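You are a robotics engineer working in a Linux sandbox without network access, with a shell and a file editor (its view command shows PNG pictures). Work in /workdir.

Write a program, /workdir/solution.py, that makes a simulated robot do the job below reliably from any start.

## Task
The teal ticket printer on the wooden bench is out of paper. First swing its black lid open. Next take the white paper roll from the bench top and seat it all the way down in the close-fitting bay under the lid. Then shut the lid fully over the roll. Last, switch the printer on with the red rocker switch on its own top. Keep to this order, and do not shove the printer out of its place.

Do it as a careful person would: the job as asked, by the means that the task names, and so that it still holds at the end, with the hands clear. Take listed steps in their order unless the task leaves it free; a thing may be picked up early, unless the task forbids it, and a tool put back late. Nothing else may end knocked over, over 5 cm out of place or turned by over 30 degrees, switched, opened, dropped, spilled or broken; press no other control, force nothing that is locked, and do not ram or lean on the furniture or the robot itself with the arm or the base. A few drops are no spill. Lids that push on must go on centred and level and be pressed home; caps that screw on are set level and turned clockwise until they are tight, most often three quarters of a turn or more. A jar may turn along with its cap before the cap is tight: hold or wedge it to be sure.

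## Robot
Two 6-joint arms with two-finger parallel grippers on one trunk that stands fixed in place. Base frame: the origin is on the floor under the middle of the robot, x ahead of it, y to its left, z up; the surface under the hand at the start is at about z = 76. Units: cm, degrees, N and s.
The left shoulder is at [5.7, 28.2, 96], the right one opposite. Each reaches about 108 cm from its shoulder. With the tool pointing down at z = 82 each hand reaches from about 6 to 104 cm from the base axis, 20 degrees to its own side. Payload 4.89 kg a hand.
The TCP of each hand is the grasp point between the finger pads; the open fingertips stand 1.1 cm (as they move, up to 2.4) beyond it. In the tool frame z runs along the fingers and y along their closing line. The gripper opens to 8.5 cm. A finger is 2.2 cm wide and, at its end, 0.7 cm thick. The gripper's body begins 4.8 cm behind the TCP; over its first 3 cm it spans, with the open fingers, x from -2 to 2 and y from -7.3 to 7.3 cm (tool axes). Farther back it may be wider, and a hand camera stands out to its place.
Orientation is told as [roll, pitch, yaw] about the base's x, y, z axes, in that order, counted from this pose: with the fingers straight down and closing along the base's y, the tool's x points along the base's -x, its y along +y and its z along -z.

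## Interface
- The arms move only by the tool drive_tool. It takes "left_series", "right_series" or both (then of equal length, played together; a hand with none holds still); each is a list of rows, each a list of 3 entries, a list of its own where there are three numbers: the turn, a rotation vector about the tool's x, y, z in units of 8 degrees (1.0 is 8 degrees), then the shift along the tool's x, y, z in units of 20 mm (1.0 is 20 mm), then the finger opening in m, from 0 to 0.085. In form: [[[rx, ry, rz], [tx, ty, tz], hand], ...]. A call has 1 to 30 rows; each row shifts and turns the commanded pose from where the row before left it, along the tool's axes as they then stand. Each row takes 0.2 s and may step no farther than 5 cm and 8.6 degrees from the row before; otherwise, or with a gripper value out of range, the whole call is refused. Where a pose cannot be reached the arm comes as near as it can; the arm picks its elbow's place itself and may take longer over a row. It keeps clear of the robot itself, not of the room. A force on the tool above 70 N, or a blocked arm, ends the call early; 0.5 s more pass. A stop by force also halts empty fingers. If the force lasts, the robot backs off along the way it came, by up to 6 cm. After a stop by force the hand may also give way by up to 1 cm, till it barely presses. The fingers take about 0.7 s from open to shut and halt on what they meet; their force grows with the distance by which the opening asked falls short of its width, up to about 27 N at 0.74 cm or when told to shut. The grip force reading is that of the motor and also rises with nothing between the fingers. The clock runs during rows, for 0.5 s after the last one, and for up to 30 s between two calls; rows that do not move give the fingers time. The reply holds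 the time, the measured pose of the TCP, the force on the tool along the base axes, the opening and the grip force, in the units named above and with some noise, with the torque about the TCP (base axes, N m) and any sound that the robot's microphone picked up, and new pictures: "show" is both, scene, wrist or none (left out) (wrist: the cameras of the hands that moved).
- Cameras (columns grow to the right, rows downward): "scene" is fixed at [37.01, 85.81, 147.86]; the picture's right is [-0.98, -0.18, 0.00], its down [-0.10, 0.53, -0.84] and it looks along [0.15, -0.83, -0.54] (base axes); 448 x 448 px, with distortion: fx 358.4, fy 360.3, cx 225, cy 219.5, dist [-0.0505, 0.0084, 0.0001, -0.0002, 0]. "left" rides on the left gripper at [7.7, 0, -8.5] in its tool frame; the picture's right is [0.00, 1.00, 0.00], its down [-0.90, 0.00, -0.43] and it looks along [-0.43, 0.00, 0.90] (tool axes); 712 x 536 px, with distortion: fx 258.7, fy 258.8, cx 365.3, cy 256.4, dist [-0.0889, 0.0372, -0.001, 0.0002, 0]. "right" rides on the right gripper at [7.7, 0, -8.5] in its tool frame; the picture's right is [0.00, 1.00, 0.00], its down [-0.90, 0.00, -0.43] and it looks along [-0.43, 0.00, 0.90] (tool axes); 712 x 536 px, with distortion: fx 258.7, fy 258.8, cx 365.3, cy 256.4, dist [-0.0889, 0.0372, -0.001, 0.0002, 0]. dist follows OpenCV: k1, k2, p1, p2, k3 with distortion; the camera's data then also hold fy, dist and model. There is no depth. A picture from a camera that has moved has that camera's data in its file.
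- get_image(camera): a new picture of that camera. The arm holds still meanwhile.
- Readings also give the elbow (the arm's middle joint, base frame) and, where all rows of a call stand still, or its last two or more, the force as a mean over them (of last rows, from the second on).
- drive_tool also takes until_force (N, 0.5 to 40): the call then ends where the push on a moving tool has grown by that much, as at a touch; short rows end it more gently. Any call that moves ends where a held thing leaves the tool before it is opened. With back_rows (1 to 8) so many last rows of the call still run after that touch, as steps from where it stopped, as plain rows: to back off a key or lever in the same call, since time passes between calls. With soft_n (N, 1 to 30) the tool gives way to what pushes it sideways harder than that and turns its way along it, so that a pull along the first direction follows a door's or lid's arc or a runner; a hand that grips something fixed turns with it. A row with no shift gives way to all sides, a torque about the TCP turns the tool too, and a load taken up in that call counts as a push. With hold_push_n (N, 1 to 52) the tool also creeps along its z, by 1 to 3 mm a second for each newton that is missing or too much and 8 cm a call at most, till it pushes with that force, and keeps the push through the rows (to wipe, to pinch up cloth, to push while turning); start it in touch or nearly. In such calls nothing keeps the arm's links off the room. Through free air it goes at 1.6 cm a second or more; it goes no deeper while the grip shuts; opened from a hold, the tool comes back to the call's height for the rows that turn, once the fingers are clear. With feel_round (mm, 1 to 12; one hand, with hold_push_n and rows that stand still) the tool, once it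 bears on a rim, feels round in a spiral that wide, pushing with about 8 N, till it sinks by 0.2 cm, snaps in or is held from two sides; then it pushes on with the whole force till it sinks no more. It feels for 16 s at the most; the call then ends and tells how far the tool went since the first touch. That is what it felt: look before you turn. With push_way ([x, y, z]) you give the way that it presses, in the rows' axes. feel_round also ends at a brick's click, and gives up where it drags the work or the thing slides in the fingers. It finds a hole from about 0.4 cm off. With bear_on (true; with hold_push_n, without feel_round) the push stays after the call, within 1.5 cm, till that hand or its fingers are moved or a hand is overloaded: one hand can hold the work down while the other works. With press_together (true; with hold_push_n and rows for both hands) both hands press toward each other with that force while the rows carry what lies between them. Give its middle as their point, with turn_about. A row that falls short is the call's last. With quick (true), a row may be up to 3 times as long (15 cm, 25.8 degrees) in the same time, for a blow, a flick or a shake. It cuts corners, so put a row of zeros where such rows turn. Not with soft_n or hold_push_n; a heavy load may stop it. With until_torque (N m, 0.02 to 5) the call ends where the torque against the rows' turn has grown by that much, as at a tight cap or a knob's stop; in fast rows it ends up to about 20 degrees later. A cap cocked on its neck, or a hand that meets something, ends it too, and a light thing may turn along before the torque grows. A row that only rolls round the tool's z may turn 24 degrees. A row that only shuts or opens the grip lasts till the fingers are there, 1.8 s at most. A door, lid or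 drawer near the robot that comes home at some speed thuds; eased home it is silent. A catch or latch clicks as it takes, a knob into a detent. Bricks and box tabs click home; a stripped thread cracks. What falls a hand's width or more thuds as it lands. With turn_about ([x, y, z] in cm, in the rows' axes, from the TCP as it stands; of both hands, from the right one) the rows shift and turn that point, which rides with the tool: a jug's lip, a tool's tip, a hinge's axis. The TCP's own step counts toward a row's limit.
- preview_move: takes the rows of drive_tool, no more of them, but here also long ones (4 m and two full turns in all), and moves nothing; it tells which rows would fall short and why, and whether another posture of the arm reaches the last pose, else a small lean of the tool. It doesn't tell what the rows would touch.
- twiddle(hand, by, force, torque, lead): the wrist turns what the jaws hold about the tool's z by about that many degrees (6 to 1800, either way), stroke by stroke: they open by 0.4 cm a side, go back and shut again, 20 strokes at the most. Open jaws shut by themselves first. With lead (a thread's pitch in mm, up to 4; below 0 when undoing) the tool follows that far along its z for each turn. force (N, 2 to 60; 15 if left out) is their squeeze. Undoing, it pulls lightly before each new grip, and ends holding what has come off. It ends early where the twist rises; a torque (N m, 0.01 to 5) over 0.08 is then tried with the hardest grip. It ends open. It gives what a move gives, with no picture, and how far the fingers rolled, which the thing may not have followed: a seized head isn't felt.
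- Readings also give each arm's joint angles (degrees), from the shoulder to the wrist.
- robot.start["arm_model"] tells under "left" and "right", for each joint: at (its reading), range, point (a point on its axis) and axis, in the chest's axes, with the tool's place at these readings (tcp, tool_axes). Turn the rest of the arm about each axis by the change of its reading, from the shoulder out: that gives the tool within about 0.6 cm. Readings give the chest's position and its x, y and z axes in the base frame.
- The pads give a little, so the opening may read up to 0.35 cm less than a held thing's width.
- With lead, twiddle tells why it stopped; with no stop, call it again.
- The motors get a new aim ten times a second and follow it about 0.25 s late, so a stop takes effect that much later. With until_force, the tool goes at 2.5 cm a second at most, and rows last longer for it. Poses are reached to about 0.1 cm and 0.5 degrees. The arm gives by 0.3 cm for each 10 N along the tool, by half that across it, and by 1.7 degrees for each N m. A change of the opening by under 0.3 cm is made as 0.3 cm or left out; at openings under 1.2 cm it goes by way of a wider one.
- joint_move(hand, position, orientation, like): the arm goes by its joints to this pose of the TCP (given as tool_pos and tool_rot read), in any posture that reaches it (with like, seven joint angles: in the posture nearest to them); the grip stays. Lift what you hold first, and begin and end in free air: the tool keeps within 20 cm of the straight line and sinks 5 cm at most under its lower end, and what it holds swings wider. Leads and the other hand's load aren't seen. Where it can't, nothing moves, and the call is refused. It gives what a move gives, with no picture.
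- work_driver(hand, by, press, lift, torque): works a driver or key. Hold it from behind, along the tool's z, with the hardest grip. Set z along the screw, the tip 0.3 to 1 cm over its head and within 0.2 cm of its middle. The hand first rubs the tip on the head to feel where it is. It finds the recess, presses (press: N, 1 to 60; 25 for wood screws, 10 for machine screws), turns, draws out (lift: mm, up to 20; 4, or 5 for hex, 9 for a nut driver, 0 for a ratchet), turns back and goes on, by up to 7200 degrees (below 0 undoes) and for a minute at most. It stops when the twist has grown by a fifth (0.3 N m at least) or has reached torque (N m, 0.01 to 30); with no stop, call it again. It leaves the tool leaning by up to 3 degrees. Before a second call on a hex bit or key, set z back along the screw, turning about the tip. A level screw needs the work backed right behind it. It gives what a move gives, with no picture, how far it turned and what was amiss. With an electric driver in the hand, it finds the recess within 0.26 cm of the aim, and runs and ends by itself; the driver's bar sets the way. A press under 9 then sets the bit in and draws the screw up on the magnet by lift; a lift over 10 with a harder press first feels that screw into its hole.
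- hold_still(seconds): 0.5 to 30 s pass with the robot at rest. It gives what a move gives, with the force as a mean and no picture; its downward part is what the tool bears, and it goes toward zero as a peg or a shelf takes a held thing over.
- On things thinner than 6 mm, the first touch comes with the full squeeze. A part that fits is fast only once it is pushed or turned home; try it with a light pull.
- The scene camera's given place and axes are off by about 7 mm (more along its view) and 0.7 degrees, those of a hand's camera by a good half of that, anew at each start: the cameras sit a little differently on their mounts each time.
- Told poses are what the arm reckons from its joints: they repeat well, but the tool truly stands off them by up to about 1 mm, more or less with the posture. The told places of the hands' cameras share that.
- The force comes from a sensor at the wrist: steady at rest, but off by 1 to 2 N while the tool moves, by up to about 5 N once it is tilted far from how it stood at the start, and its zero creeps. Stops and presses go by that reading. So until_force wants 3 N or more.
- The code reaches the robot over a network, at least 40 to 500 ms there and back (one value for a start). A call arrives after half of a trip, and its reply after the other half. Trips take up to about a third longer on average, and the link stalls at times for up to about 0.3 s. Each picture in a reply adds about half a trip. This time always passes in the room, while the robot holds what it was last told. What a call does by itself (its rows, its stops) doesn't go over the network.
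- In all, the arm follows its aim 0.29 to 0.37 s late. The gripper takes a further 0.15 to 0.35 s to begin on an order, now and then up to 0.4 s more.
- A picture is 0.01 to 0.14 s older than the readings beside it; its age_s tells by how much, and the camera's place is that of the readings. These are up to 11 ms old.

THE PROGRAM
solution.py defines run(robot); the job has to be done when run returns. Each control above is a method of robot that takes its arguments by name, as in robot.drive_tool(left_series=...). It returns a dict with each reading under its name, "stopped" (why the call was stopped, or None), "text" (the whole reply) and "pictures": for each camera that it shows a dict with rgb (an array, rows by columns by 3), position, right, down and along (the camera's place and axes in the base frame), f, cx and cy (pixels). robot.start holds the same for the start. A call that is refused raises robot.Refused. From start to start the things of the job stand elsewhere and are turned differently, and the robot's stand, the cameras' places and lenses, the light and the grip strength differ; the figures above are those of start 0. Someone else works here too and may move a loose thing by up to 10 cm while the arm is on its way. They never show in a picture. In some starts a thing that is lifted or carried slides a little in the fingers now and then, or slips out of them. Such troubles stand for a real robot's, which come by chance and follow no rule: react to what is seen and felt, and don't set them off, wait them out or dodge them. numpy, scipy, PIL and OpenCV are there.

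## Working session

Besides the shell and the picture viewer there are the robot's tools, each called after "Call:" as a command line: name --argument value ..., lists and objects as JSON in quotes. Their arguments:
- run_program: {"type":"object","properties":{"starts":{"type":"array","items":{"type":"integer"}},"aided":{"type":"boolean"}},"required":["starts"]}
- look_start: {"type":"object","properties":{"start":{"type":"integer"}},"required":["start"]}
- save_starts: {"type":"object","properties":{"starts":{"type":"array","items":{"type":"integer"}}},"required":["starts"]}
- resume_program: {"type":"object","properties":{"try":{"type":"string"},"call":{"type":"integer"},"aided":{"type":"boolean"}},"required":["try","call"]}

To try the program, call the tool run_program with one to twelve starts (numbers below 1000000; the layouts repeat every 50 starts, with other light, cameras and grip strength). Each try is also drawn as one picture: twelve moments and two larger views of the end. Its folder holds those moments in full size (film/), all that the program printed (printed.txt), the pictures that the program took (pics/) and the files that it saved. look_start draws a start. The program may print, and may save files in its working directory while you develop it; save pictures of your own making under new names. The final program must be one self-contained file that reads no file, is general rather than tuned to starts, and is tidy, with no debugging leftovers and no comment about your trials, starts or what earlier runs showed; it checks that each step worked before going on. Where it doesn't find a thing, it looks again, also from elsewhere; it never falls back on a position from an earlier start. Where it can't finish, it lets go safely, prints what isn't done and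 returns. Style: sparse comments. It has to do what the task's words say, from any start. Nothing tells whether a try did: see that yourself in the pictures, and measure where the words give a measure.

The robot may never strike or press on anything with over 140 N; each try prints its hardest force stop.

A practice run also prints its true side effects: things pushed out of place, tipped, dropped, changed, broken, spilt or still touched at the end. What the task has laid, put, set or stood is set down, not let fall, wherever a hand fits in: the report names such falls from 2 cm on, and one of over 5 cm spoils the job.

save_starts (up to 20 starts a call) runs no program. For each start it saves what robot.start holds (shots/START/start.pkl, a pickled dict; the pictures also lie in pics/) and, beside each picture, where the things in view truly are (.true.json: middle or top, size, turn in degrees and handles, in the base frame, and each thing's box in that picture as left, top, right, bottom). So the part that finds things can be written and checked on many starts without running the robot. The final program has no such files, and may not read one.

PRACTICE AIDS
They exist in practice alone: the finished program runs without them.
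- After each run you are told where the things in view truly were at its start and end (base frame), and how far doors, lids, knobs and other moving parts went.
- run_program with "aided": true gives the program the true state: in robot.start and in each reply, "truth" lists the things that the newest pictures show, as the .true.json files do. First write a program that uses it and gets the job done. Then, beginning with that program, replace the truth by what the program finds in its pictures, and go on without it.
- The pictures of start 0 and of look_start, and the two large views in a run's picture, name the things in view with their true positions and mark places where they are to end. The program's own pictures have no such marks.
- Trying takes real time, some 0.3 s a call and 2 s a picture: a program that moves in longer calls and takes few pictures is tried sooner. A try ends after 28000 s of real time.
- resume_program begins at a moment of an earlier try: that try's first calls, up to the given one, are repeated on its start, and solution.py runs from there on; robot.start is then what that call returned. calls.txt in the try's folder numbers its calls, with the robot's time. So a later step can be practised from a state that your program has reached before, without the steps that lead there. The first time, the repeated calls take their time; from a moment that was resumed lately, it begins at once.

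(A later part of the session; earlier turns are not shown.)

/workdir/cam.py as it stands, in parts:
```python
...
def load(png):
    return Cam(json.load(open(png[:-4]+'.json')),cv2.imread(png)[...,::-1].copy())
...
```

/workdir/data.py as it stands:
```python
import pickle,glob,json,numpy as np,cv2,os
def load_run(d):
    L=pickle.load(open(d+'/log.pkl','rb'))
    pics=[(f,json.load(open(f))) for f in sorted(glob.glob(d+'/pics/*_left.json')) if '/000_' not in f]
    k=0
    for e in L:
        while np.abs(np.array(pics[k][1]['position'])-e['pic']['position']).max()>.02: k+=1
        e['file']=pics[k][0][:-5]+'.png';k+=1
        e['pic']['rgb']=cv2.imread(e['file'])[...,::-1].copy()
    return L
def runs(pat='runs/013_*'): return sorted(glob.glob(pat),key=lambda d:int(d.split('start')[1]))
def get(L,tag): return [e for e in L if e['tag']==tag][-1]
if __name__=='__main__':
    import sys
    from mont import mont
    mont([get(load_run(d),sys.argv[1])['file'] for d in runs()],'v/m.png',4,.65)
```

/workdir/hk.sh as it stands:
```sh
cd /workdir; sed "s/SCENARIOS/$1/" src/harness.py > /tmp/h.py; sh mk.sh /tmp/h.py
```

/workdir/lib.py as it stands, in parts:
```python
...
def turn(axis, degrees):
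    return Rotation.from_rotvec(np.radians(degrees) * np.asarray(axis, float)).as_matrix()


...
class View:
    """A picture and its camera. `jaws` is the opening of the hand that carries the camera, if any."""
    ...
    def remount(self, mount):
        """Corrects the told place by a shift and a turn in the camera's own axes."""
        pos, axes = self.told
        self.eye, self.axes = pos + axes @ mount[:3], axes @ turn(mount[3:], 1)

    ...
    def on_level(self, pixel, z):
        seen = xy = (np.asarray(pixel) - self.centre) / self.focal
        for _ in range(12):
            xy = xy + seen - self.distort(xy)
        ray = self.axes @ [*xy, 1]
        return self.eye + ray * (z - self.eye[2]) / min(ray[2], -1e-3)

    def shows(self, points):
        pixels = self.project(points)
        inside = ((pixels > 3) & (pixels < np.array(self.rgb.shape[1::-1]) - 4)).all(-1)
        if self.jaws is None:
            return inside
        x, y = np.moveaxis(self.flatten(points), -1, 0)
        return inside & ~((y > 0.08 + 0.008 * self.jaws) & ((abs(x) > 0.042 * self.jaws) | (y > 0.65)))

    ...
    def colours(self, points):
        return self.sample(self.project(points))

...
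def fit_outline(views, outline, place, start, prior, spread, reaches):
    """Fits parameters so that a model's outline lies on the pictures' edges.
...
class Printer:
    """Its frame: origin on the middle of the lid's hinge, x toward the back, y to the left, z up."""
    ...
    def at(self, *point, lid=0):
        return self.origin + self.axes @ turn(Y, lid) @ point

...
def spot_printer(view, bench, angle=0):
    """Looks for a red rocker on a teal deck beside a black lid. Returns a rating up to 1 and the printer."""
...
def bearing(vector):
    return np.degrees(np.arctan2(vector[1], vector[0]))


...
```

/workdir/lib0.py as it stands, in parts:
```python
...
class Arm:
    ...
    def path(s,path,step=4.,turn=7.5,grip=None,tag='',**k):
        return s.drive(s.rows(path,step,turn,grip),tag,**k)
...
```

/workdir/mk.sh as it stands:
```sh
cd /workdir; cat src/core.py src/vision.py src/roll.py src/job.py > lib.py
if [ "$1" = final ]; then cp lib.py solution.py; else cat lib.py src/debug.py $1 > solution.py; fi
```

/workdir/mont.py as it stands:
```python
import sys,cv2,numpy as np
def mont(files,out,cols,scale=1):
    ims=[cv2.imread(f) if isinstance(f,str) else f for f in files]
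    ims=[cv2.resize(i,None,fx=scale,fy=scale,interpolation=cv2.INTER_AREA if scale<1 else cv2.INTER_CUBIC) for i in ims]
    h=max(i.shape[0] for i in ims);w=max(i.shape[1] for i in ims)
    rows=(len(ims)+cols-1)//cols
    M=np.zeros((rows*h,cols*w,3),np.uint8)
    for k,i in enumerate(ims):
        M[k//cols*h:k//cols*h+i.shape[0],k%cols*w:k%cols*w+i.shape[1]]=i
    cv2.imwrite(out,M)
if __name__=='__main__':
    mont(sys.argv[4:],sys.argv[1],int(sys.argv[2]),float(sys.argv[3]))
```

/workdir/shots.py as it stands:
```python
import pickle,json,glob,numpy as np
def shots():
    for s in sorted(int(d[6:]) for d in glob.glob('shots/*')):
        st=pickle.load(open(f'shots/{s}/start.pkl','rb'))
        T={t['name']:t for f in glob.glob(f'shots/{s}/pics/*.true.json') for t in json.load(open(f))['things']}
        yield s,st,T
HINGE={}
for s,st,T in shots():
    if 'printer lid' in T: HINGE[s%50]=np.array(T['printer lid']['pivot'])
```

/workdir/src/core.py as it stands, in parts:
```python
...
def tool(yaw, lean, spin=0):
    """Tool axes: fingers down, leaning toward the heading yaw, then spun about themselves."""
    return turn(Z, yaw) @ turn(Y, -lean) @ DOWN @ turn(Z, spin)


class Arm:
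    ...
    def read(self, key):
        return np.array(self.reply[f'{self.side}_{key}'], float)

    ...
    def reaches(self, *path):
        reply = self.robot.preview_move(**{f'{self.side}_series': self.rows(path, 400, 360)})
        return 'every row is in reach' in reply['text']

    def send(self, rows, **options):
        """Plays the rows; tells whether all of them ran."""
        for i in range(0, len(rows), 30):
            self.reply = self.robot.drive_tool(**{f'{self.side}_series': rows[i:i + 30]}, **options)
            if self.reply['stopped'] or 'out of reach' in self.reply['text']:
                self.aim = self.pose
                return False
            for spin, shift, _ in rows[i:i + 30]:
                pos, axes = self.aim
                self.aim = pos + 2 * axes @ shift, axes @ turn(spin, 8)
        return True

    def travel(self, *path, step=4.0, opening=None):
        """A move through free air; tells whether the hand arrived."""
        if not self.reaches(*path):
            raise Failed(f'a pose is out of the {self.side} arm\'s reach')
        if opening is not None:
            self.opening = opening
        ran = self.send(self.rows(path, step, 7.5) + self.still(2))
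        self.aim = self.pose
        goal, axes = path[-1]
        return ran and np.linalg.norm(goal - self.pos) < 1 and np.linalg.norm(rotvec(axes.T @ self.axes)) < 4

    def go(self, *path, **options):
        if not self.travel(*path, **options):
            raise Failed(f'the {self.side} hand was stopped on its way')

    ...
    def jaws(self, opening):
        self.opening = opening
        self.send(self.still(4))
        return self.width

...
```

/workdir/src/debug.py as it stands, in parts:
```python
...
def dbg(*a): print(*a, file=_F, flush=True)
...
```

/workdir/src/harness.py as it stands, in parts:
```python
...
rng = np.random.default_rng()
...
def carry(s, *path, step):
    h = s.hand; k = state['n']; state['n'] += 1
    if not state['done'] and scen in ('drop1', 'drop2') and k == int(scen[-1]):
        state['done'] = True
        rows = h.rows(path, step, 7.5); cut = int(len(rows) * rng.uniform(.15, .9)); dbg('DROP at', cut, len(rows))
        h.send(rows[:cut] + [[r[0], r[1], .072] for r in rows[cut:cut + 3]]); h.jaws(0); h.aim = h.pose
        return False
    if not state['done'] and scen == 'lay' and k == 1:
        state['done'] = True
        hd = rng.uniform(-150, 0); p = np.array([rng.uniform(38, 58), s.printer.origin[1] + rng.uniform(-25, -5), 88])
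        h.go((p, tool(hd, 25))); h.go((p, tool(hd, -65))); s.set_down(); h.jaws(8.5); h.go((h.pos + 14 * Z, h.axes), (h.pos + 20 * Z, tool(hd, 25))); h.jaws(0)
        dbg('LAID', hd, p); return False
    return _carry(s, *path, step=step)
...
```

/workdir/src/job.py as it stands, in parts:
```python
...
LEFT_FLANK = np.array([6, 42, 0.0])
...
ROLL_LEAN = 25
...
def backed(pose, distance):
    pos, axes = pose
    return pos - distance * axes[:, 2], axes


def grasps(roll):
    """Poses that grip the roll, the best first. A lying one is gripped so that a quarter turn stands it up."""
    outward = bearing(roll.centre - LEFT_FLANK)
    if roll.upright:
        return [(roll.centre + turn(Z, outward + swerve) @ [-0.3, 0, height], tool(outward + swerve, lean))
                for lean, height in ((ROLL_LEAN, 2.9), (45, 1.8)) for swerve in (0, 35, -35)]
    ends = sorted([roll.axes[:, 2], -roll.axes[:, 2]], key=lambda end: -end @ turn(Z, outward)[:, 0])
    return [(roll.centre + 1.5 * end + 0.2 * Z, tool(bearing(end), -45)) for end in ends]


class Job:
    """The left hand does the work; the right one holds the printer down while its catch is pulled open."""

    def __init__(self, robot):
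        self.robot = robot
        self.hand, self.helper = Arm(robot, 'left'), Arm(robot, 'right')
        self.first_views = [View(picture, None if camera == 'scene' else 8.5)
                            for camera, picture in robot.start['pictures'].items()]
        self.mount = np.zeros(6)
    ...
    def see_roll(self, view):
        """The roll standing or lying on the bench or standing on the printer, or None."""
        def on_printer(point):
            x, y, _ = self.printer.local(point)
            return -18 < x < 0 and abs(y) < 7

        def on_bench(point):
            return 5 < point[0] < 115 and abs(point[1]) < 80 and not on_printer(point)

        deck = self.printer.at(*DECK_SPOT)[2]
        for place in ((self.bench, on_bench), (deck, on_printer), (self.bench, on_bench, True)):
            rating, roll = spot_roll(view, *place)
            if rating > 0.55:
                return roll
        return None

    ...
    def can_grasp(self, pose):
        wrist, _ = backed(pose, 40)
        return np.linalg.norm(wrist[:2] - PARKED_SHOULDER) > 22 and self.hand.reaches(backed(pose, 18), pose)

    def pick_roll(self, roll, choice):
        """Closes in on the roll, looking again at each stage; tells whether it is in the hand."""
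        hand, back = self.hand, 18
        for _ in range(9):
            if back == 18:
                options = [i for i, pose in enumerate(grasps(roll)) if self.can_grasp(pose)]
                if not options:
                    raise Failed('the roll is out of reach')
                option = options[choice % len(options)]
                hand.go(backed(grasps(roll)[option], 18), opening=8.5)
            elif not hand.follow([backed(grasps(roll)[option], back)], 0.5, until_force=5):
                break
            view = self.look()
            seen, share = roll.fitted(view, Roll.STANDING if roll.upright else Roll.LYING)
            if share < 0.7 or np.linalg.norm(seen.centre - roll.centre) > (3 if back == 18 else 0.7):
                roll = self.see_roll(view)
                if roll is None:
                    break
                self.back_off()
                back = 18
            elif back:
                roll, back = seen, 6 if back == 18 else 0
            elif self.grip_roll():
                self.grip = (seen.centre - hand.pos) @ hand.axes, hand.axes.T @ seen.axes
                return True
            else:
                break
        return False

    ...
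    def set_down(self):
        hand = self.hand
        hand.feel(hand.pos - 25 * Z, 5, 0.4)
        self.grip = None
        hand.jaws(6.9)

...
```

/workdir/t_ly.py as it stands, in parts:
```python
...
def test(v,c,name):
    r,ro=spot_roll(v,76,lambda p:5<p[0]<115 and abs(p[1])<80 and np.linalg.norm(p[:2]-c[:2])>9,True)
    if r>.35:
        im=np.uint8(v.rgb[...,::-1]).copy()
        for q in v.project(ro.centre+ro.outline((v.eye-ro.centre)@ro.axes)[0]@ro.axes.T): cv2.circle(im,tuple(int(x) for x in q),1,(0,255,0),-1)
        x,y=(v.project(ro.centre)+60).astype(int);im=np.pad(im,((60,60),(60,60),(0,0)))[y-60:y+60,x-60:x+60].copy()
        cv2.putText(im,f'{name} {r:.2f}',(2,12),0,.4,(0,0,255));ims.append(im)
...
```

```bash
cd /workdir && cat > src/roll.py <<'E'


def circle(radius, z, angles):
    """Points and tangents on a circle round the z axis."""
    c, s = np.cos(angles), np.sin(angles)
    return np.c_[radius * c, radius * s, 0 * c + z], np.c_[-s, c, 0 * c]


def whiteness(colours):
    """The weakest channel's level, and whether the colour is nearly neutral."""
    level = colours.min(-1) + 4
    return level, level > 0.73 * (colours.max(-1) + 4)


class Roll:
    """Its frame: origin in the middle, z toward its top, the end that shows the dark core."""

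    RADIUS, HALF, CORE = 3.2, 3.4, 1.25
    STANDING = [2, 2, 0.1, 0.01, 0.01, 0.01]
    LYING = [2, 2, 0.1, 0.01, 0.01, 15]
    LOOSE = [1, 1, 1, 6, 6, 0.01]

    def __init__(self, centre, axes=np.eye(3)):
        self.centre, self.axes = np.array(centre, float), axes

    @property
    def upright(self):
        return self.axes[2, 2] > 0.7

    @classmethod
    def shows_end(cls, eye):
        return abs(eye[2]) - cls.HALF > 0.25 * np.hypot(eye[0], eye[1])

    @classmethod
    def outline(cls, eye, margin=0.0):
        radius, end = cls.RADIUS + margin, np.sign(eye[2]) * (cls.HALF + margin)
        around = np.linspace(0, 2 * np.pi, 40, endpoint=False)
        toward = np.arctan2(eye[1], eye[0])
        span = np.arccos(min(1, radius / np.hypot(eye[0], eye[1])))
        near = np.cos(around - toward) > np.cos(span)
        parts = [circle(radius, -end, around[near])]
        if span > 0.3:
            for z in np.linspace(-2.8, 2.8, 8):
                parts.append((circle(radius, z, toward + np.array([-span, span]))[0], np.array([Z, Z])))
        if margin or not cls.shows_end(eye):
            parts.append(circle(radius, end, around[near == (abs(eye[2]) < cls.HALF)]))
        else:
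            parts.append(circle(radius, end, around))
            if end > 0:
                parts.append(circle(cls.CORE, end, around[::2]))
        return tuple(np.vstack(part) for part in zip(*parts))

    def fitted(self, view, spread):
        """The roll moved onto the picture's edges, and the share of its outline that was met."""
        def place(params):
            return self.centre + params[:3], turn(params[3:], 1) @ self.axes

        def outline(view, params):
            centre, axes = place(params)
            return self.outline((view.eye - centre) @ axes)

        params, (share,) = fit_outline([view], outline, place, np.zeros(6), np.zeros(6), spread, (12, 7, 4, 3))
        return Roll(*place(params)), share

    def likeness(self, view):
        """Up to 1 where the picture is white within the outline, not round it, and has a core in the top alone."""
        def sample(*rings):
            points = self.centre + np.vstack([points for points, _ in rings]) @ self.axes.T
            return *whiteness(view.colours(points)), view.shows(points)

        eye = (view.eye - self.centre) @ self.axes
        end, around = np.sign(eye[2]) * self.HALF, np.linspace(0, 2 * np.pi, 16, endpoint=False)
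        face = sample(circle(1.9, end, around), circle(2.6, end, around))
        level, pale, shown = face if self.upright else sample(self.outline(eye, -0.6), self.outline(eye, -1.5))
        white = np.median(level)
        rating = np.mean(shown & pale & (level > (0.75 if self.upright else 0.55) * white))
        if self.upright or self.shows_end(eye):
            level, _, shown = sample(circle(0.6, end, around[::2]))
            rating *= np.mean(shown & ((level < 0.72 * np.median(face[0])) == (end > 0)))
        if rating < 0.6 or white < 70:
            return 0
        level, pale, _ = sample(self.outline(eye, 0.6))
        if self.upright:
            return rating * np.mean(~pale | (level < 0.75 * white))
        return (rating * np.mean(level < 0.75 * white)) ** 3


def compact_patches(masks):
    """Their middles and areas, in pixels."""
    patches = {}
    for mask in masks:
        _, _, stats, centres = cv2.connectedComponentsWithStats(np.uint8(mask))
        for (_, _, width, height, area), centre in zip(stats[1:], centres[1:]):
            if area > max(8, 0.4 * width * height):
                patches[tuple(np.round(centre / 3))] = centre, area
    return patches.values()


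def spot_roll(view, floor, plausible, lying=False):
    """Looks on a level surface for the dark core of a standing roll or the white side of a lying one."""
    level, pale = whiteness(view.rgb)
    if lying:
        masks = (pale & (level > limit) for limit in range(90, 230, 30))
        poses = [turn(Z, heading) @ turn(Y, 90) for heading in range(0, 360, 10)]
        height, over_middle, least, most = Roll.RADIUS, 0, 30, 150
    else:
        masks = (level < limit for limit in range(54, 230, 15))
        poses = [np.eye(3)]
        height, over_middle, least, most = 2 * Roll.HALF, Roll.HALF, 0.4, 16
    guesses = []
    for pixel, area in compact_patches(masks):
        point = view.on_level(pixel, floor + height)
        if plausible(point) and least < area * (np.linalg.norm(point - view.eye) / view.focal[0]) ** 2 < most:
            rolls = [Roll(point - over_middle * Z, axes) for axes in poses]
            guesses += [(roll.likeness(view), roll) for roll in rolls]
    best = 0, None
    for likeness, guess in sorted(guesses, key=rating_of, reverse=True)[:5]:
        if likeness > 0.3:
            roll, share = guess.fitted(view, Roll.LYING if lying else Roll.STANDING)
            best = max(best, (share * np.sqrt(roll.likeness(view)), roll), key=rating_of)
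    return best
E
sh mk.sh; cat > t_ly2.py <<'E'
from lib import *
from data import *
import sys,json,time,re
def mount_of(d):
    l=[x for x in open(d+'/dbg.txt') if x.startswith('= survey')][-1]
    return np.array(l.split('[')[1].split(']')[0].split(),float)
if __name__=='__main__':
  for d in sys.argv[1:]:
    L=load_run(d)
    for i,e in enumerate(L):
        t=e['truth'].get('ticket roll')
        if not t or t.get('tilt',0)<60: continue
        v=View(e['pic'],e['width'],mount_of(d)); t0=time.time()
        r,ro=spot_roll(v,t['centre'][2]-3.2,lambda p:5<p[0]<115 and abs(p[1])<80,True)
        print(d[5:],i,e['tag'],t['centre'],bool(v.shows(np.array(t['centre']))),round(r,2),ro and (ro.centre.round(2),int(bearing(ro.axes[:,2]))),round(time.time()-t0,2))
    for f in sorted(glob.glob(d+'/pics/*_scene.json'))[1:]:
        p=json.load(open(f));p['rgb']=cv2.imread(f[:-5]+'.png')[...,::-1].copy()
        r,ro=spot_roll(View(p),76,lambda p:5<p[0]<115 and abs(p[1])<80,True);print(f,round(r,2),ro and (ro.centre.round(2),int(bearing(ro.axes[:,2]))))
E
python t_ly2.py runs/020_start80 runs/016_start81; sed -i 's/im=np.uint8(v.rgb\[...,::-1\])/im=np.uint8(np.clip(v.rgb[...,::-1],0,255))/; s/if r>.35/if r>.5/' t_ly.py; python t_ly.py; python t_spot.py
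```

```text
020_start80 8 load_roll [40.2, 6.5, 79.2] True 1.0 (array([40.3 ,  6.4 , 79.21]), 53) 0.37
020_start80 9 inspect<load_roll [40.2, 6.5, 79.2] False 0 None 0.14
020_start80 10 views_around<find_roll [40.2, 6.5, 79.2] True 0.81 (array([40.26,  6.42, 79.2 ]), 53) 0.48
020_start80 11 views_around<find_roll [40.2, 6.5, 79.2] True 1.0 (array([40.26,  6.38, 79.2 ]), -126) 0.42
020_start80 12 views_around<find_roll [40.2, 6.5, 79.2] False 0 None 0.24
020_start80 13 views_around<find_roll [40.2, 6.5, 79.2] False 0.15 (array([ 51.75, -13.72,  79.2 ]), 2) 0.24
020_start80 14 views_around<find_roll [40.2, 6.5, 79.2] False 0 None 0.15
020_start80 15 views_around<find_roll [40.2, 6.5, 79.2] False 0 None 0.25
runs/020_start80/pics/111_scene.json 0.99 (array([40.46,  7.69, 79.19]), -127)
016_start81 12 load_roll [90.3, 15.2, 80.4] True 0.47 (array([90.7 , 14.33, 80.4 ]), 13) 0.55
016_start81 13 inspect<load_roll [90.3, 15.2, 80.4] True 0 None 0.15
016_start81 14 inspect<shut_lid [90.3, 15.3, 80.4] True 0 None 0.14
016_start81 15 inspect<switch_on [90.3, 15.3, 80.4] True 0 None 0.15
28
printer 0:105 0:114 0:134 0.2:37 0.7:12 0.81:130 0.88:8 0.88:13 0.88:17 0.88:32 0.88:123 0.88:150 0.88:166 0.88:167 0.94:1 0.94:2 
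false 0.39:166l:1:30.930144163834214 0.16:134l:0:31.80249705964353 0.16:130s:34:42.686191289216076 0.16:129l:2:34.933332995001116 0.14:117l:1:114.2744578244017 0.13:114l:1:-5.9926259038561165 
roll 0.6:134 0.81:167 0.82:117 0.86:2 0.86:33 0.86:122 0.87:1 0.88:108 0.89:133 0.91:39 
false 0.3:39r 0.21:157l 0.2:13l
0:016_start77#1 0:016_start77#3 0:016_start80#5 0.13:016_start80#3 0.88:016_start77#0 0.94:014_start19#0 0.94:015_start71#0 0.94:016_start80#2 0.94:016_start80#6 1.0:013_start1#0 1.0:013_start11#0 1.0:013_start13#0 1.0:013_start20#0 1.0:013_start23#0 1.0:013_start24#0 1.0:013_start25#0
```

View /workdir/v/m.png

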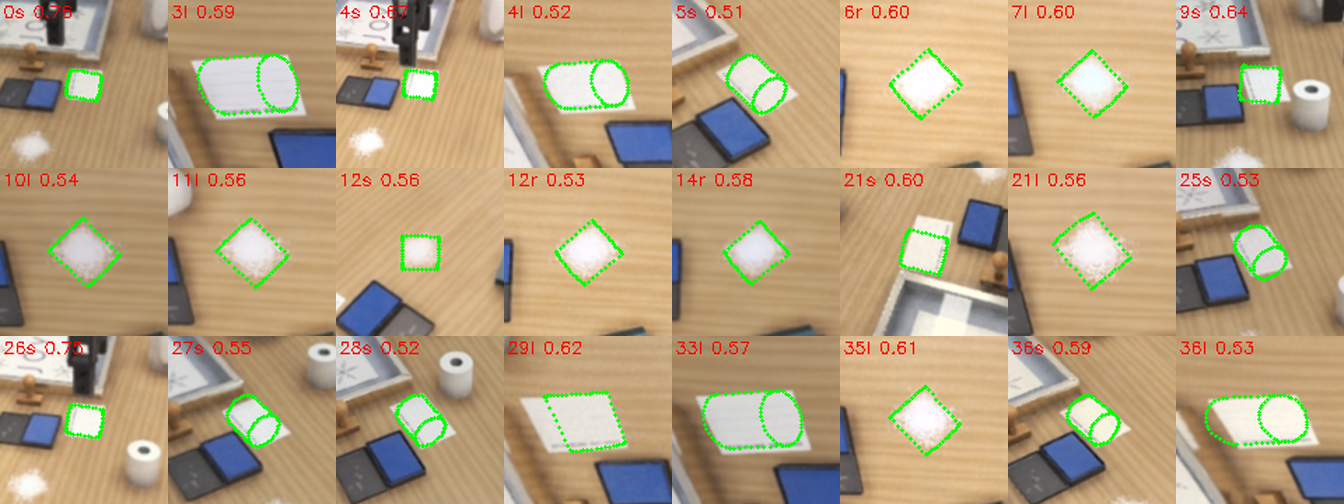

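```bash
cd /workdir && python - <<'E'
s=open('src/core.py').read()
s=s.replace('''    def send(self, rows, **options):''','''    def route(self, *path):
        """The path, or None; the wrist is unwound first where the short way round would meet its stop."""
        pos, axes = self.aim
        unwound = pos, axes @ turn(Z, self.read('joint angles')[-1])
        return next((way for way in (path, (unwound, *path)) if self.reaches(*way)), None)

    def send(self, rows, **options):''')
s=s.replace('''        if not self.reaches(*path):
            raise''','''        path = self.route(*path)
        if not path:
            raise''')
open('src/core.py','w').write(s)
s=open('src/job.py').read()
a=s.index('def grasps'); b=s.index('class Job')
s=s[:a]+'''def grasps(roll):
    """Poses that grip the roll, the best first. A lying one is gripped so that a quarter turn stands it up."""
    if not roll.upright:
        top = roll.axes[:, 2]
        return [(roll.centre + 1.5 * top + 0.2 * Z, tool(bearing(top), -45))]
    outward = bearing(roll.centre - LEFT_FLANK)
    return [(roll.centre + turn(Z, outward + swerve) @ [-0.3, 0, height], tool(outward + swerve, lean))
            for lean, height in ((ROLL_LEAN, 2.9), (45, 1.8)) for swerve in (0, 35, -35)]


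'''+s[b:]
s=s.replace('''        for place in ((self.bench, on_bench), (deck, on_printer), (self.bench, on_bench, True)):
            rating, roll = spot_roll(view, *place)
            if rating > 0.55:
''','''        for floor, plausible, lying in ((self.bench, on_bench, False), (deck, on_printer, False),
                                        (self.bench, on_bench, True)):
            rating, roll = spot_roll(view, floor, plausible, lying)
            if rating > (0.8 if lying else 0.55):
''')
s=s.replace("> 22 and self.hand.reaches(backed(pose, 18), pose)","> 22 and self.hand.route(backed(pose, 18), pose)")
s=s.replace('''            if share < 0.7 or np.linalg.norm(seen.centre - roll.centre) > (3 if back == 18 else 0.7):
''','''            moved = np.linalg.norm(seen.centre - roll.centre) > (3 if back == 18 else 0.7)
            wrong_end = back == 18 and not roll.upright and seen.likeness(view) < 0.3
            if share < 0.7 or moved or wrong_end:
''')
open('src/job.py','w').write(s)
s=open('src/harness.py').read()
a=s.index("        hd = rng.uniform(-150"); b=s.index("        dbg('LAID'")
s=s[:a]+'''        while True:
            hd = rng.uniform(-180, 180); p = np.array([rng.uniform(40, 58), s.printer.origin[1] + rng.uniform(-14, 8), 88])
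            out = backed((p - 9 * Z, tool(hd, -62)), 12)
            if h.route((p + 4 * Z, tool(hd, 0)), (p, tool(hd, -62)), (p - 9 * Z, tool(hd, -62)), out, (out[0] + 12 * Z, tool(hd, 0))) and out[0][0] > 38 and out[0][0] < 62: break
        h.go((p + 4 * Z, tool(hd, 0))); h.go((p, tool(hd, -62))); s.set_down(); h.jaws(8.5); h.go(out, (out[0] + 12 * Z, tool(hd, 0))); h.jaws(0)
'''+s[b:]
open('src/harness.py','w').write(s)
E
sh hk.sh lay; python -c "import solution"; rm -f dbg.txt
```

```text
(no output)
```

Call:
run_program --starts '[83,84,85,86]' --aided true

```text
start 83: the program ran to its end; ended at 137 s after 102 calls; force stops 0; side effects: none; picture: runs/021_start83/film.png
truly, at the start (base frame, cm): printer lid middle [88.8, 24.6, 85.4], turned to -0.0 degrees (shut 0.0, open 100.0); ticket roll middle [27.7, -24.7, 79.4], turned -41.0 degrees; printer switch middle [79.0, 26.1, 85.0], turned to 9.0 degrees (shut 9.0, open -9.0); stock card middle [52.5, -10.0, 76.0], turned -87.0 degrees; rubber stamp middle [67.0, -14.5, 79.9], turned 0.0 degrees; print key middle [80.9, 19.4, 84.9], slid to -0.0 (shut 0.0, open 0.2); small glitter penguin middle [34.1, -40.0, 88.6], turned -90.0 degrees
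truly, at the end (base frame, cm): printer lid middle [88.8, 24.6, 85.4], turned to -0.0 degrees (shut 0.0, open 100.0); printer switch middle [79.0, 26.1, 85.0], turned to 9.0 degrees (shut 9.0, open -9.0); print key middle [80.9, 19.4, 84.9], slid to -0.0 (shut 0.0, open 0.2); ticket printer middle [84.6, 23.5, 80.4], turned -75.0 degrees; ticket printer plug middle [108.8, 23.5, 90.0], turned -90.0 degrees; ticket printer cord middle [102.4, 23.0, 80.9]; turntable switch middle [76.9, -3.0, 78.8], turned to 9.0 degrees (shut 9.0, open -9.0); data cable middle [90.4, 42.3, 76.5]; turntable plate middle [90.0, -3.0, 80.0], turned to -0.0 degrees (shut 0.0, open 360.0); display turntable middle [87.5, -3.0, 77.7], turned -90.0 degrees; ink pad middle [65.0, -3.0, 76.8], turned -90.0 degrees
truly, parts that move: printer lid turns from 0 (shut) to 100 (open) degrees: -0 at the start, -0 to -0 on the way, -0 at the end; printer switch turns from 9 (shut) to -9 (open) degrees: 9 at the start, 9 to 9 on the way, 9 at the end; print key slides from 0 (shut) to 2 (open) mm: -0 at the start, -0 to -0 on the way, -0 at the end; turntable switch turns from 9 (shut) to -9 (open) degrees: 9 at the start, 9 to 9 on the way, 9 at the end; turntable plate turns from 0 (shut) to 360 (open) degrees: -0 at the start, -0 to -0 on the way, -0 at the end; price checker switch turns from 9 (shut) to -9 (open) degrees: 9 at the start, 9 to 9 on the way, 9 at the end
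Stopped: the printer was not found. Not done: find the printer, open the lid, seat the roll, shut the lid, switch the printer on.

start 84: the program ran to its end; ended at 131 s after 102 calls; force stops 0; side effects: none; picture: runs/021_start84/film.png
truly, at the start (base frame, cm): printer lid middle [88.8, 19.6, 85.4], turned to -0.0 degrees (shut 0.0, open 100.0); ticket roll middle [25.0, -6.6, 79.4], turned 160.0 degrees; printer switch middle [79.0, 21.1, 85.0], turned to 9.0 degrees (shut 9.0, open -9.0); stock card middle [52.5, -15.0, 76.0], turned -87.0 degrees
truly, at the end (base frame, cm): printer lid middle [95.7, 21.6, 91.5], turned to 98.7 degrees (shut 0.0, open 100.0); ticket roll middle [45.5, 11.1, 79.2], turned -127.0 degrees; printer roll bay top [88.4, 19.5, 77.2], turned -75.0 degrees; printer switch middle [79.1, 21.1, 85.0], turned to 9.0 degrees (shut 9.0, open -9.0); print key middle [80.9, 14.4, 84.9], slid to -0.0 (shut 0.0, open 0.2)
truly, parts that move: printer lid turns from 0 (shut) to 100 (open) degrees: -0 at the start, -0 to 99.1 on the way, 98.7 at the end; printer switch turns from 9 (shut) to -9 (open) degrees: 9 at the start, 9 to 9 on the way, 9 at the end; print key slides from 0 (shut) to 2 (open) mm: -0 at the start, -0 to -0 on the way, -0 at the end; turntable switch turns from 9 (shut) to -9 (open) degrees: 9 at the start, 9 to 9 on the way, 9 at the end; turntable plate turns from 0 (shut) to 360 (open) degrees: -0 at the start, -0 to -0 on the way, -0 at the end; price checker switch turns from 9 (shut) to -9 (open) degrees: 9 at the start, 9 to 9 on the way, 9 at the end; left cupboard door turns from 0 (shut) to 100 (open) degrees: 0 at the start, 0 to 0 on the way, 0 at the end
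Stopped: the roll is out of reach. Not done: seat the roll, shut the lid, switch the printer on.

start 85: the program ran to its end; ended at 153 s after 101 calls; force stops 0; side effects: none; picture: runs/021_start85/film.png
truly, at the start (base frame, cm): printer lid middle [88.8, 14.6, 85.4], turned to -0.0 degrees (shut 0.0, open 100.0); ticket roll middle [31.6, -33.3, 79.4], turned -117.0 degrees; printer switch middle [79.0, 16.1, 85.0], turned to 9.0 degrees (shut 9.0, open -9.0); stock card middle [52.5, -20.0, 76.0], turned -87.0 degrees; rubber stamp middle [67.0, -24.5, 79.9], turned 0.0 degrees; ink pad middle [65.0, -13.0, 76.8], turned -90.0 degrees; print key middle [80.9, 9.3, 84.9], slid to -0.0 (shut 0.0, open 0.2); small glitter penguin middle [34.1, -50.0, 88.6], turned -90.0 degrees
truly, at the end (base frame, cm): printer lid middle [88.8, 14.6, 85.4], turned to -0.0 degrees (shut 0.0, open 100.0); ticket roll middle [31.6, -33.3, 79.4], turned -117.0 degrees; printer switch middle [79.0, 16.1, 85.0], turned to 9.0 degrees (shut 9.0, open -9.0)
truly, parts that move: printer lid turns from 0 (shut) to 100 (open) degrees: -0 at the start, -0 to -0 on the way, -0 at the end; printer switch turns from 9 (shut) to -9 (open) degrees: 9 at the start, 9 to 9 on the way, 9 at the end; print key slides from 0 (shut) to 2 (open) mm: -0 at the start, -0 to -0 on the way, -0 at the end; turntable switch turns from 9 (shut) to -9 (open) degrees: 9 at the start, 9 to 9 on the way, 9 at the end; turntable plate turns from 0 (shut) to 360 (open) degrees: -0 at the start, -0 to -0 on the way, -0 at the end; price checker switch turns from 9 (shut) to -9 (open) degrees: 9 at the start, 9 to 9 on the way, 9 at the end
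Stopped: the printer was not found. Not done: find the printer, open the lid, seat the roll, shut the lid, switch the printer on.

start 86: the program ran to its end; ended at 142 s after 101 calls; force stops 0; side effects: none; picture: runs/021_start86/film.png
truly, at the start (base frame, cm): printer lid middle [93.8, 9.6, 85.4], turned to -0.0 degrees (shut 0.0, open 100.0); ticket roll middle [34.1, -11.5, 79.4], turned -80.0 degrees; printer switch middle [84.0, 11.1, 85.0], turned to 9.0 degrees (shut 9.0, open -9.0)
truly, at the end (base frame, cm): printer lid middle [100.7, 11.5, 91.5], turned to 98.6 degrees (shut 0.0, open 100.0); ticket roll middle [58.1, 12.5, 79.2], turned 90.0 degrees; printer switch middle [84.1, 11.1, 85.0], turned to 9.0 degrees (shut 9.0, open -9.0); print key middle [85.9, 4.4, 84.9], slid to -0.0 (shut 0.0, open 0.2); ticket printer middle [89.7, 8.5, 80.4], turned -75.0 degrees; data cable middle [95.4, 27.3, 76.5]; ticket printer cord middle [107.4, 8.0, 80.9]; ink pad middle [70.0, -18.0, 76.8], turned -90.0 degrees; turntable switch middle [81.9, -18.0, 78.8], turned to 9.0 degrees (shut 9.0, open -9.0); price checker middle [93.5, 49.7, 99.5], turned -90.0 degrees; ticket printer plug middle [113.8, 8.5, 90.0], turned -90.0 degrees
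truly, parts that move: printer lid turns from 0 (shut) to 100 (open) degrees: -0 at the start, -0 to 98.6 on the way, 98.6 at the end; printer switch turns from 9 (shut) to -9 (open) degrees: 9 at the start, 9 to 9 on the way, 9 at the end; print key slides from 0 (shut) to 2 (open) mm: -0 at the start, -0 to -0 on the way, -0 at the end; turntable switch turns from 9 (shut) to -9 (open) degrees: 9 at the start, 9 to 9 on the way, 9 at the end; turntable plate turns from 0 (shut) to 360 (open) degrees: -0 at the start, -0 to -0 on the way, -0 at the end; price checker switch turns from 9 (shut) to -9 (open) degrees: 9 at the start, 9 to 9 on the way, 9 at the end; left cupboard door turns from 0 (shut) to 100 (open) degrees: 0 at the start, 0 to 0 on the way, 0 at the end
Stopped: a pose is out of the left arm's reach. Not done: seat the roll, shut the lid, switch the printer on.
```

```bash
cd /workdir && for s in 83 85; do echo == $s; grep -E "^=" runs/021_start$s/dbg.txt | cut -c1-120 | head -16; ls runs/021_start$s/pics/*.png | head -9 | tr '\n' ' '; done; a=$(ls runs/021_start83/pics/*_left.png | sed -n 2,4p); b=$(ls runs/021_start85/pics/*_left.png | sed -n 2,4p); python mont.py v/m.png 3 0.75 $a $b
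```

```text
== 83
= spot_printer (1.00, Printer[95.6  26.59 85.4 ] 15.71) 
= spot_printer (1.00, Printer[94.05 25.15 85.4 ] 13.21) 
= survey ([ 0.04  0.23 -0.2  -0.34  0.09  0.06], 0.47) Printer[94.79 26.19 84.4 ] 14.99
= measure_printer False 
= spot_printer (0, None) 
= spot_printer (0.41, Printer[93.25 27.13 85.4 ] 17.48) 
= spot_printer (1.00, Printer[93.88 24.93 85.4 ] 12.44) 
= survey ([ 0.11 -0.08 -0.02 -0.14  0.06 -0.  ], 0.21) Printer[94.04 25.58 85.43] 15.20
= measure_printer False 
= spot_printer (0.94, Printer[95.61 26.36 85.4 ] 14.92) 
= spot_printer (1.00, Printer[94.03 25.1  85.4 ] 12.89) 
= survey ([ 0.03  0.15 -0.31 -0.22 -0.    0.01], 0.31) Printer[94.55 26.2  84.63] 15.26
= measure_printer False 
= spot_printer (0.94, Printer[92.9  24.73 85.4 ] 11.22) 
= spot_printer (1.00, Printer[93.79 24.95 85.4 ] 12.31) 
= survey ([-0.07 -0.17 -0.49 -0.07  0.04  0.03], 0.07) Printer[94.22 26.   84.33] 15.22
runs/021_start83/pics/000_left.png runs/021_start83/pics/000_right.png runs/021_start83/pics/000_scene.png runs/021_start83/pics/004_left.png runs/021_start83/pics/008_left.png runs/021_start83/pics/011_left.png runs/021_start83/pics/018_left.png runs/021_start83/pics/022_left.png runs/021_start83/pics/025_left.png == 85
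= spot_printer (0.88, Printer[95.19 14.46 85.4 ] 8.60) 
= spot_printer (1.00, Printer[93.87 15.54 85.4 ] 12.66) 
= survey ([-0.09  0.03 -0.02 -0.23  0.03  0.02], 0.08) Printer[94.01 16.15 85.27] 15.17
= measure_printer False 
= spot_printer (0, None) 
= spot_printer (1.00, Printer[93.56 16.33 85.4 ] 15.21) 
= spot_printer (1.00, Printer[93.8  15.45 85.4 ] 12.78) 
= survey ([-0.03 -0.17 -0.13 -0.14  0.03  0.02], 0.07) Printer[93.79 16.09 85.13] 15.18
= measure_printer False 
= spot_printer (0.88, Printer[95.13 14.81 85.4 ] 10.06) 
= spot_printer (1.00, Printer[93.86 15.57 85.4 ] 12.83) 
= survey ([-0.08  0.05 -0.04 -0.28  0.    0.02], 0.07) Printer[94.04 16.15 85.27] 15.13
= measure_printer False 
= spot_printer (0.94, Printer[93.3 15.7 85.4] 13.04) 
= spot_printer (1.00, Printer[93.82 15.2  85.4 ] 11.70) 
= survey ([-0.04 -0.17 -0.19 -0.14  0.01  0.03], 0.08) Printer[93.74 16.09 85.18] 15.15
runs/021_start85/pics/000_left.png runs/021_start85/pics/000_right.png runs/021_start85/pics/000_scene.png runs/021_start85/pics/004_left.png runs/021_start85/pics/008_left.png runs/021_start85/pics/011_left.png runs/021_start85/pics/019_left.png runs/021_start85/pics/023_left.png runs/021_start85/pics/027_left.png 
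```

View /workdir/v/m.png

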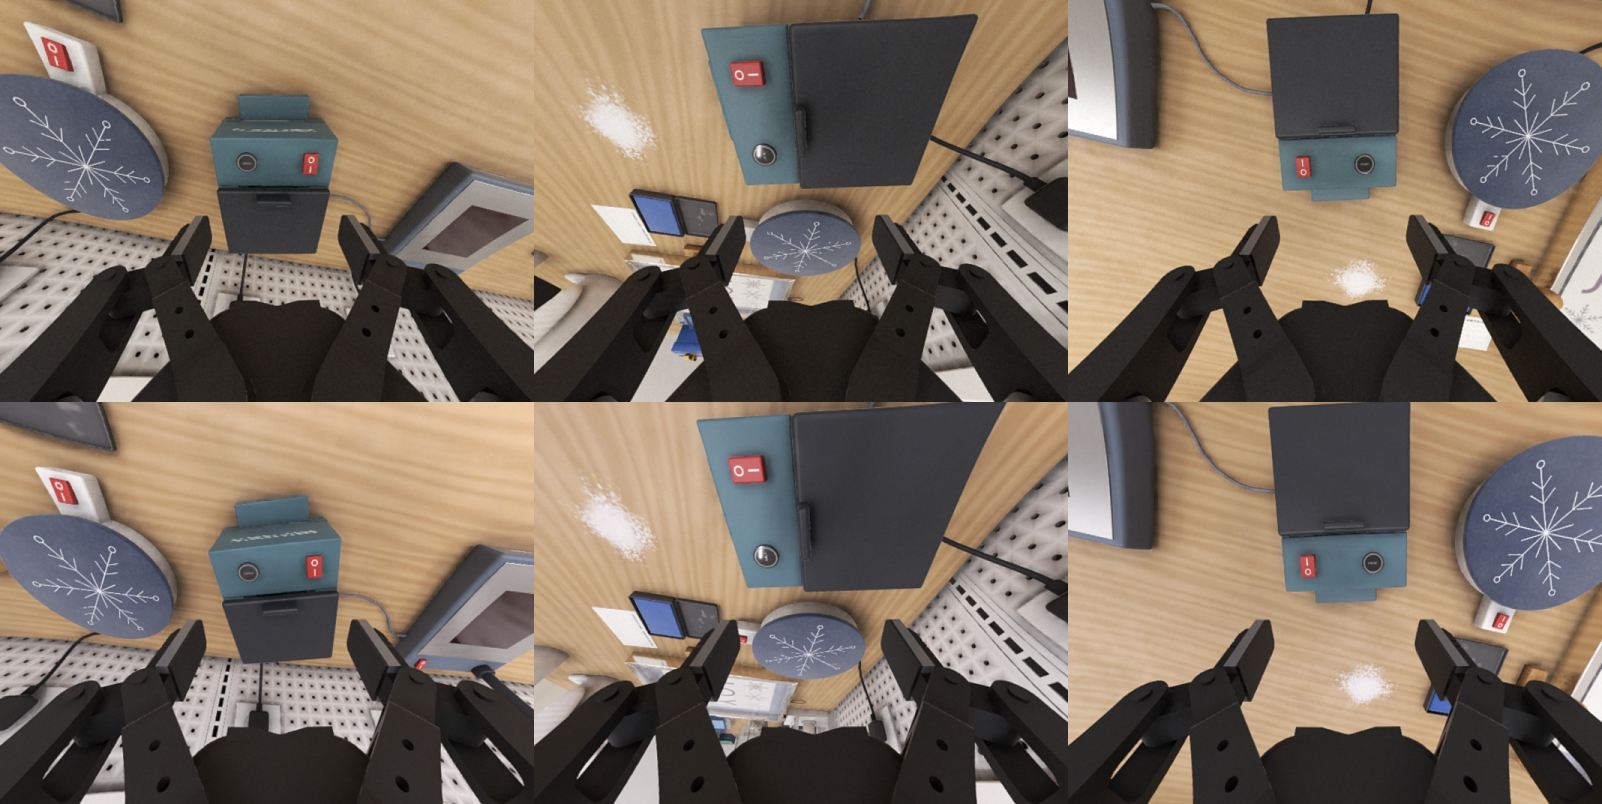

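```bash
cd /workdir && cat > t_sv.py <<'E'
from lib import *
from data import *
import sys,pickle
def triples():
    if os.path.exists('trip.pkl') and 'new' not in sys.argv: return pickle.load(open('trip.pkl','rb'))
    out=[]
    for d in sorted(glob.glob('runs/01[3-9]_*')+glob.glob('runs/02*')):
        if not os.path.exists(d+'/log.pkl'): continue
        L=load_run(d)
        piv=[e['truth']['printer lid']['pivot'] for e in L if 'printer lid' in e['truth']]
        idx=[i for i,e in enumerate(L) if e['tag'].startswith(('measure_printer','find_printer'))]
        seen=0
        for i in idx:
            if i+2 in idx and i+1 in idx and L[i]['axes'][1,1]>.8 and L[i+2]['axes'][1,1]<-.8 and seen<2 and piv:
                out.append((d[5:],[(e['pic'],e['width']) for e in L[i:i+3]],np.array(piv[0])));seen+=1
    pickle.dump(out,open('trip.pkl','wb'));return out
def fit(views,origin,yaw,spread,reaches,mount=np.zeros(6)):
    p=Printer(origin,yaw)
    def place(params):
        p.origin,p.yaw=params[:3],params[3]
        for v in views: v.remount(params[4:])
        return p.origin,p.axes
    st=np.r_[origin,yaw,mount];pr=np.r_[origin,yaw,np.zeros(6)]
    return fit_outline(views,lambda v,_:p.outline(v,0),place,st,pr,spread,reaches)
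if __name__=='__main__':
    np.set_printoptions(precision=2,suppress=True,linewidth=200)
    for name,pics,piv in triples():
        views=[View(*p) for p in pics]
        r,p=spot_printer(views[0],76)
        o,y=p.origin.copy(),p.yaw
        a,sa=fit(views,o,y,[3,3,.5,10]+[.3]*6,(16,12,8,5,3,3))
        b,sb=fit(views,piv,15,[3,3,.01,10,.5,.5,1,.5,.5,.5],(30,24,16,12,8,5,3,3))
        print(name,'init',(o-piv)[:2],round(y-15,1),'now',round(min(sa),2),'| true-z',(b[:4]-[*piv,15]),b[4:],np.array(sb))
E
python t_sv.py new
```

```text
014_start19 init [-0.26 -1.04] -2.4 now 0.91 | true-z [-0.24  0.14 -0.    0.45] [ 0.22  0.23 -0.2  -0.07  0.38 -0.14] [0.98 0.92 0.91]
014_start2 init [-0.15 -0.55] -1.8 now 0.93 | true-z [-0.13  0.08 -0.    0.34] [-0.09  0.3  -0.26  0.3   0.3  -0.37] [1.   0.88 0.94]
015_start55 init [ 0.33 -0.63] -1.9 now 0.91 | true-z [-0.07  0.26 -0.    0.54] [ 0.15 -0.12 -0.59  0.02  0.2  -0.28] [1.   0.92 0.96]
015_start57 init [-0.05 -0.6 ] -1.5 now 0.88 | true-z [-0.05  0.14 -0.    0.51] [ 0.12  0.1   0.5   0.26  0.59 -0.34] [0.99 0.87 0.95]
015_start58 init [-0.15 -0.76] -2.3 now 0.87 | true-z [-0.05  0.06 -0.    0.38] [ 0.08  0.23  0.12 -0.05  0.05 -0.54] [0.99 0.85 0.91]
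015_start60 init [-0.05 -0.28] -2.1 now 0.93 | true-z [-0.17  0.07 -0.    0.7 ] [-0.28  0.05  0.23  0.26 -0.02 -0.38] [0.97 0.99 0.93]
015_start62 init [-0.25 -0.67] -1.9 now 0.93 | true-z [-0.18  0.24 -0.    0.59] [ 0.14  0.32  0.23  0.25  0.34 -0.37] [0.98 1.   0.94]
015_start64 init [-0.51 -0.44] -0.9 now 0.9 | true-z [-0.17  0.27 -0.    1.02] [ 0.09  0.64 -0.43  0.11 -0.14 -0.17] [0.91 1.   0.93]
015_start66 init [ 0.   -0.61] -2.4 now 0.87 | true-z [-0.15  0.01 -0.    0.22] [-0.04  0.    0.15  0.22  0.18 -0.22] [1.   0.88 0.9 ]
015_start67 init [-0.49 -0.71] -2.2 now 0.89 | true-z [-0.25  0.44 -0.    1.02] [ 0.03  0.54  0.1   0.27  0.39 -0.43] [0.92 1.   0.89]
015_start68 init [ 0.07 -0.4 ] -2.3 now 0.86 | true-z [-0.08  0.07 -0.    0.43] [-0.16 -0.09  0.17 -0.06  0.07 -0.42] [0.98 0.84 0.95]
015_start71 init [-0.02 -0.81] -3.2 now 0.91 | true-z [-0.15  0.02 -0.    0.26] [ 0.01 -0.1   0.69  0.02  0.31 -0.38] [0.99 0.83 0.92]
015_start72 init [-0.22 -0.3 ] -2.4 now 0.92 | true-z [-0.1   0.15 -0.    0.34] [-0.36  0.29  0.41  0.46  0.41 -0.6 ] [1.   0.86 0.94]
015_start76 init [-0.47 -0.58] -2.0 now 0.92 | true-z [-0.21  0.13 -0.    0.81] [-0.33  0.42 -0.52  0.03  0.32 -0.34] [0.98 0.88 0.95]
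016_start78 init [-0.59 -0.84] -2.3 now 0.9 | true-z [-0.24  0.08 -0.    0.68] [-0.08  0.55  0.3   0.23  0.33 -0.74] [0.96 0.99 0.91]
016_start79 init [-0.63 -1.02] -3.2 now 0.89 | true-z [-0.14  0.15 -0.    0.59] [-0.07  0.69 -0.08  0.3   0.14 -0.6 ] [0.98 1.   0.93]
016_start81 init [-0.66 -1.01] -1.7 now 0.9 | true-z [-0.28  0.19 -0.    1.11] [ 0.16  0.53 -0.17 -0.13  0.27 -0.18] [0.96 1.   0.91]
016_start81 init [-0.63 -0.82] -1.0 now 0.9 | true-z [-0.29  0.22 -0.    1.23] [ 0.15  0.56 -0.17 -0.07  0.31 -0.31] [0.96 1.   0.9 ]
016_start82 init [-0.32 -0.61] -1.7 now 0.91 | true-z [-0.18  0.1  -0.    0.79] [-0.12  0.35 -0.11  0.25  0.33 -0.41] [0.99 1.   0.91]
020_start105 init [-0.23 -1.17] -2.7 now 0.91 | true-z [-0.1   0.02 -0.    0.32] [-0.04  0.46 -1.03  0.17  0.41 -0.55] [0.98 0.88 0.95]
020_start77 init [-0.   -0.99] -2.6 now 0.97 | true-z [-0.16  0.09 -0.    0.5 ] [ 0.13  0.07 -0.55 -0.01  0.26 -0.41] [1.   0.97 0.89]
020_start80 init [-0.48 -0.93] -1.9 now 0.93 | true-z [-0.07  0.04 -0.    0.45] [-0.04  0.69 -1.06  0.11  0.24 -0.51] [1.   0.83 0.92]
021_start83 init [-0.75 -1.05] -1.8 now 0.47 | true-z [-0.13  0.18 -0.    0.82] [-0.1   0.89 -0.95 -0.19  0.49 -0.4 ] [0.98 0.99 0.94]
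021_start83 init [-0.92 -1.27] -2.6 now 0.21 | true-z [-0.11  0.22 -0.    0.88] [-0.05  0.9  -0.97 -0.16  0.35 -0.44] [1.   0.97 0.94]
021_start84 init [ 0.16 -0.92] -2.1 now 0.93 | true-z [-0.09 -0.01 -0.    0.35] [ 0.17  0.16 -0.12  0.53  0.36 -0.56] [0.98 0.94 0.97]
021_start85 init [-0.93 -0.66] -2.3 now 0.08 | true-z [-0.04  0.12 -0.    0.35] [-0.12  0.68  0.41 -0.5   0.13 -0.23] [0.98 0.92 0.89]
021_start85 init [-1.   -0.75] -2.2 now 0.07 | true-z [-0.07  0.1  -0.    0.28] [-0.14  0.66  0.39 -0.55  0.1  -0.15] [0.99 0.99 0.89]
021_start86 init [-0.67 -0.67] -1.5 now 0.89 | true-z [-0.19  0.   -0.    0.41] [-0.02  0.65 -0.4  -0.12  0.07 -0.41] [0.93 0.99 0.91]
```

```bash
cd /workdir && nproc && cat > t_sv2.py <<'E'
from t_sv import *
from multiprocessing import Pool
cv2.setNumThreads(1)
T=triples()
V={'A':([.3]*6,(16,12,8,5,3,3)),
   'B':([.3]*6,(32,24,16,12,8,5,3,3)),
   'C':([.4,.4,.7,.3,.3,.3],(32,24,16,12,8,5,3,3)),
   'D':([.4,.4,.7,.3,.3,.3],(48,36,28,20,14,9,5,3,3)),
   'E':([.4,.4,.7,.3,.3,.3],(60,48,36,28,28,20,14,9,5,3,3))}
def one(a):
    k,seed=a;name,pics,piv=T[k];rng=np.random.default_rng(seed*100+k)
    m=rng.normal(size=6)*[.3,.3,.5,.3,.3,.3]*(seed>0)
    views=[View(*p,m) for p in pics]
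    for v in views: v.told=v.eye,v.axes
    r,p=spot_printer(views[0],76);o=p.origin+rng.normal(size=3)*[.3,.3,0]*(seed>0);y=p.yaw+rng.normal()*1.5*(seed>0)
    out=[]
    for sp,re in V.values():
        a,s=fit(views,o,y,[3,3,.5,10]+sp,re)
        b,s2=fit(views,np.r_[a[:2],85.38],a[3],[3,3,.01,10]+sp,re)
        e=Printer(b[:3],b[3]).at(-12,0,0)-Printer(piv,15).at(-12,0,0)
        out.append([min(s),a[2]-85.4,min(s2),e[0],e[1],b[3]-15])
    return out
if __name__=='__main__':
    np.set_printoptions(precision=2,suppress=True,linewidth=200)
    R=np.array(Pool(4).map(one,[(k,s) for k in range(len(T)) for s in range(5)]))
    for i,n in enumerate(V):
        r=R[:,i];ok=r[:,0]>.6
        print(n,'fail1',(~ok).sum(),'of',len(r),'z1',r[ok,1].min().round(2),r[ok,1].max().round(2),'share2<.6',(r[ok,2]<.6).sum(),'mean',r[ok].mean(0),'sd',r[ok].std(0),'max',abs(r[ok,3:]).max(0))
E
time OMP_NUM_THREADS=1 python t_sv2.py
```

```text
2
A fail1 44 of 140 z1 -0.82 0.16 share2<.6 0 mean [ 0.89 -0.34  0.87 -0.08  0.    0.29] sd [0.06 0.19 0.06 0.07 0.08 0.4 ] max [0.21 0.24 1.22]
B fail1 6 of 140 z1 -0.94 0.15 share2<.6 0 mean [ 0.9  -0.37  0.86 -0.08  0.    0.26] sd [0.05 0.19 0.07 0.08 0.07 0.42] max [0.23 0.24 1.22]
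C fail1 6 of 140 z1 -0.83 -0.05 share2<.6 0 mean [ 0.91 -0.42  0.87 -0.08  0.01  0.28] sd [0.02 0.12 0.07 0.08 0.07 0.42] max [0.23 0.23 1.24]
D fail1 2 of 140 z1 -0.83 -0.05 share2<.6 0 mean [ 0.91 -0.42  0.87 -0.08  0.    0.26] sd [0.02 0.12 0.07 0.08 0.07 0.43] max [0.23 0.23 1.23]
E fail1 0 of 140 z1 -0.84 -0.05 share2<.6 0 mean [ 0.91 -0.42  0.87 -0.08  0.    0.27] sd [0.02 0.12 0.07 0.08 0.07 0.43] max [0.23 0.23 1.24]
real	1m23.121s
user	2m43.623s
sys	0m0.381s
```

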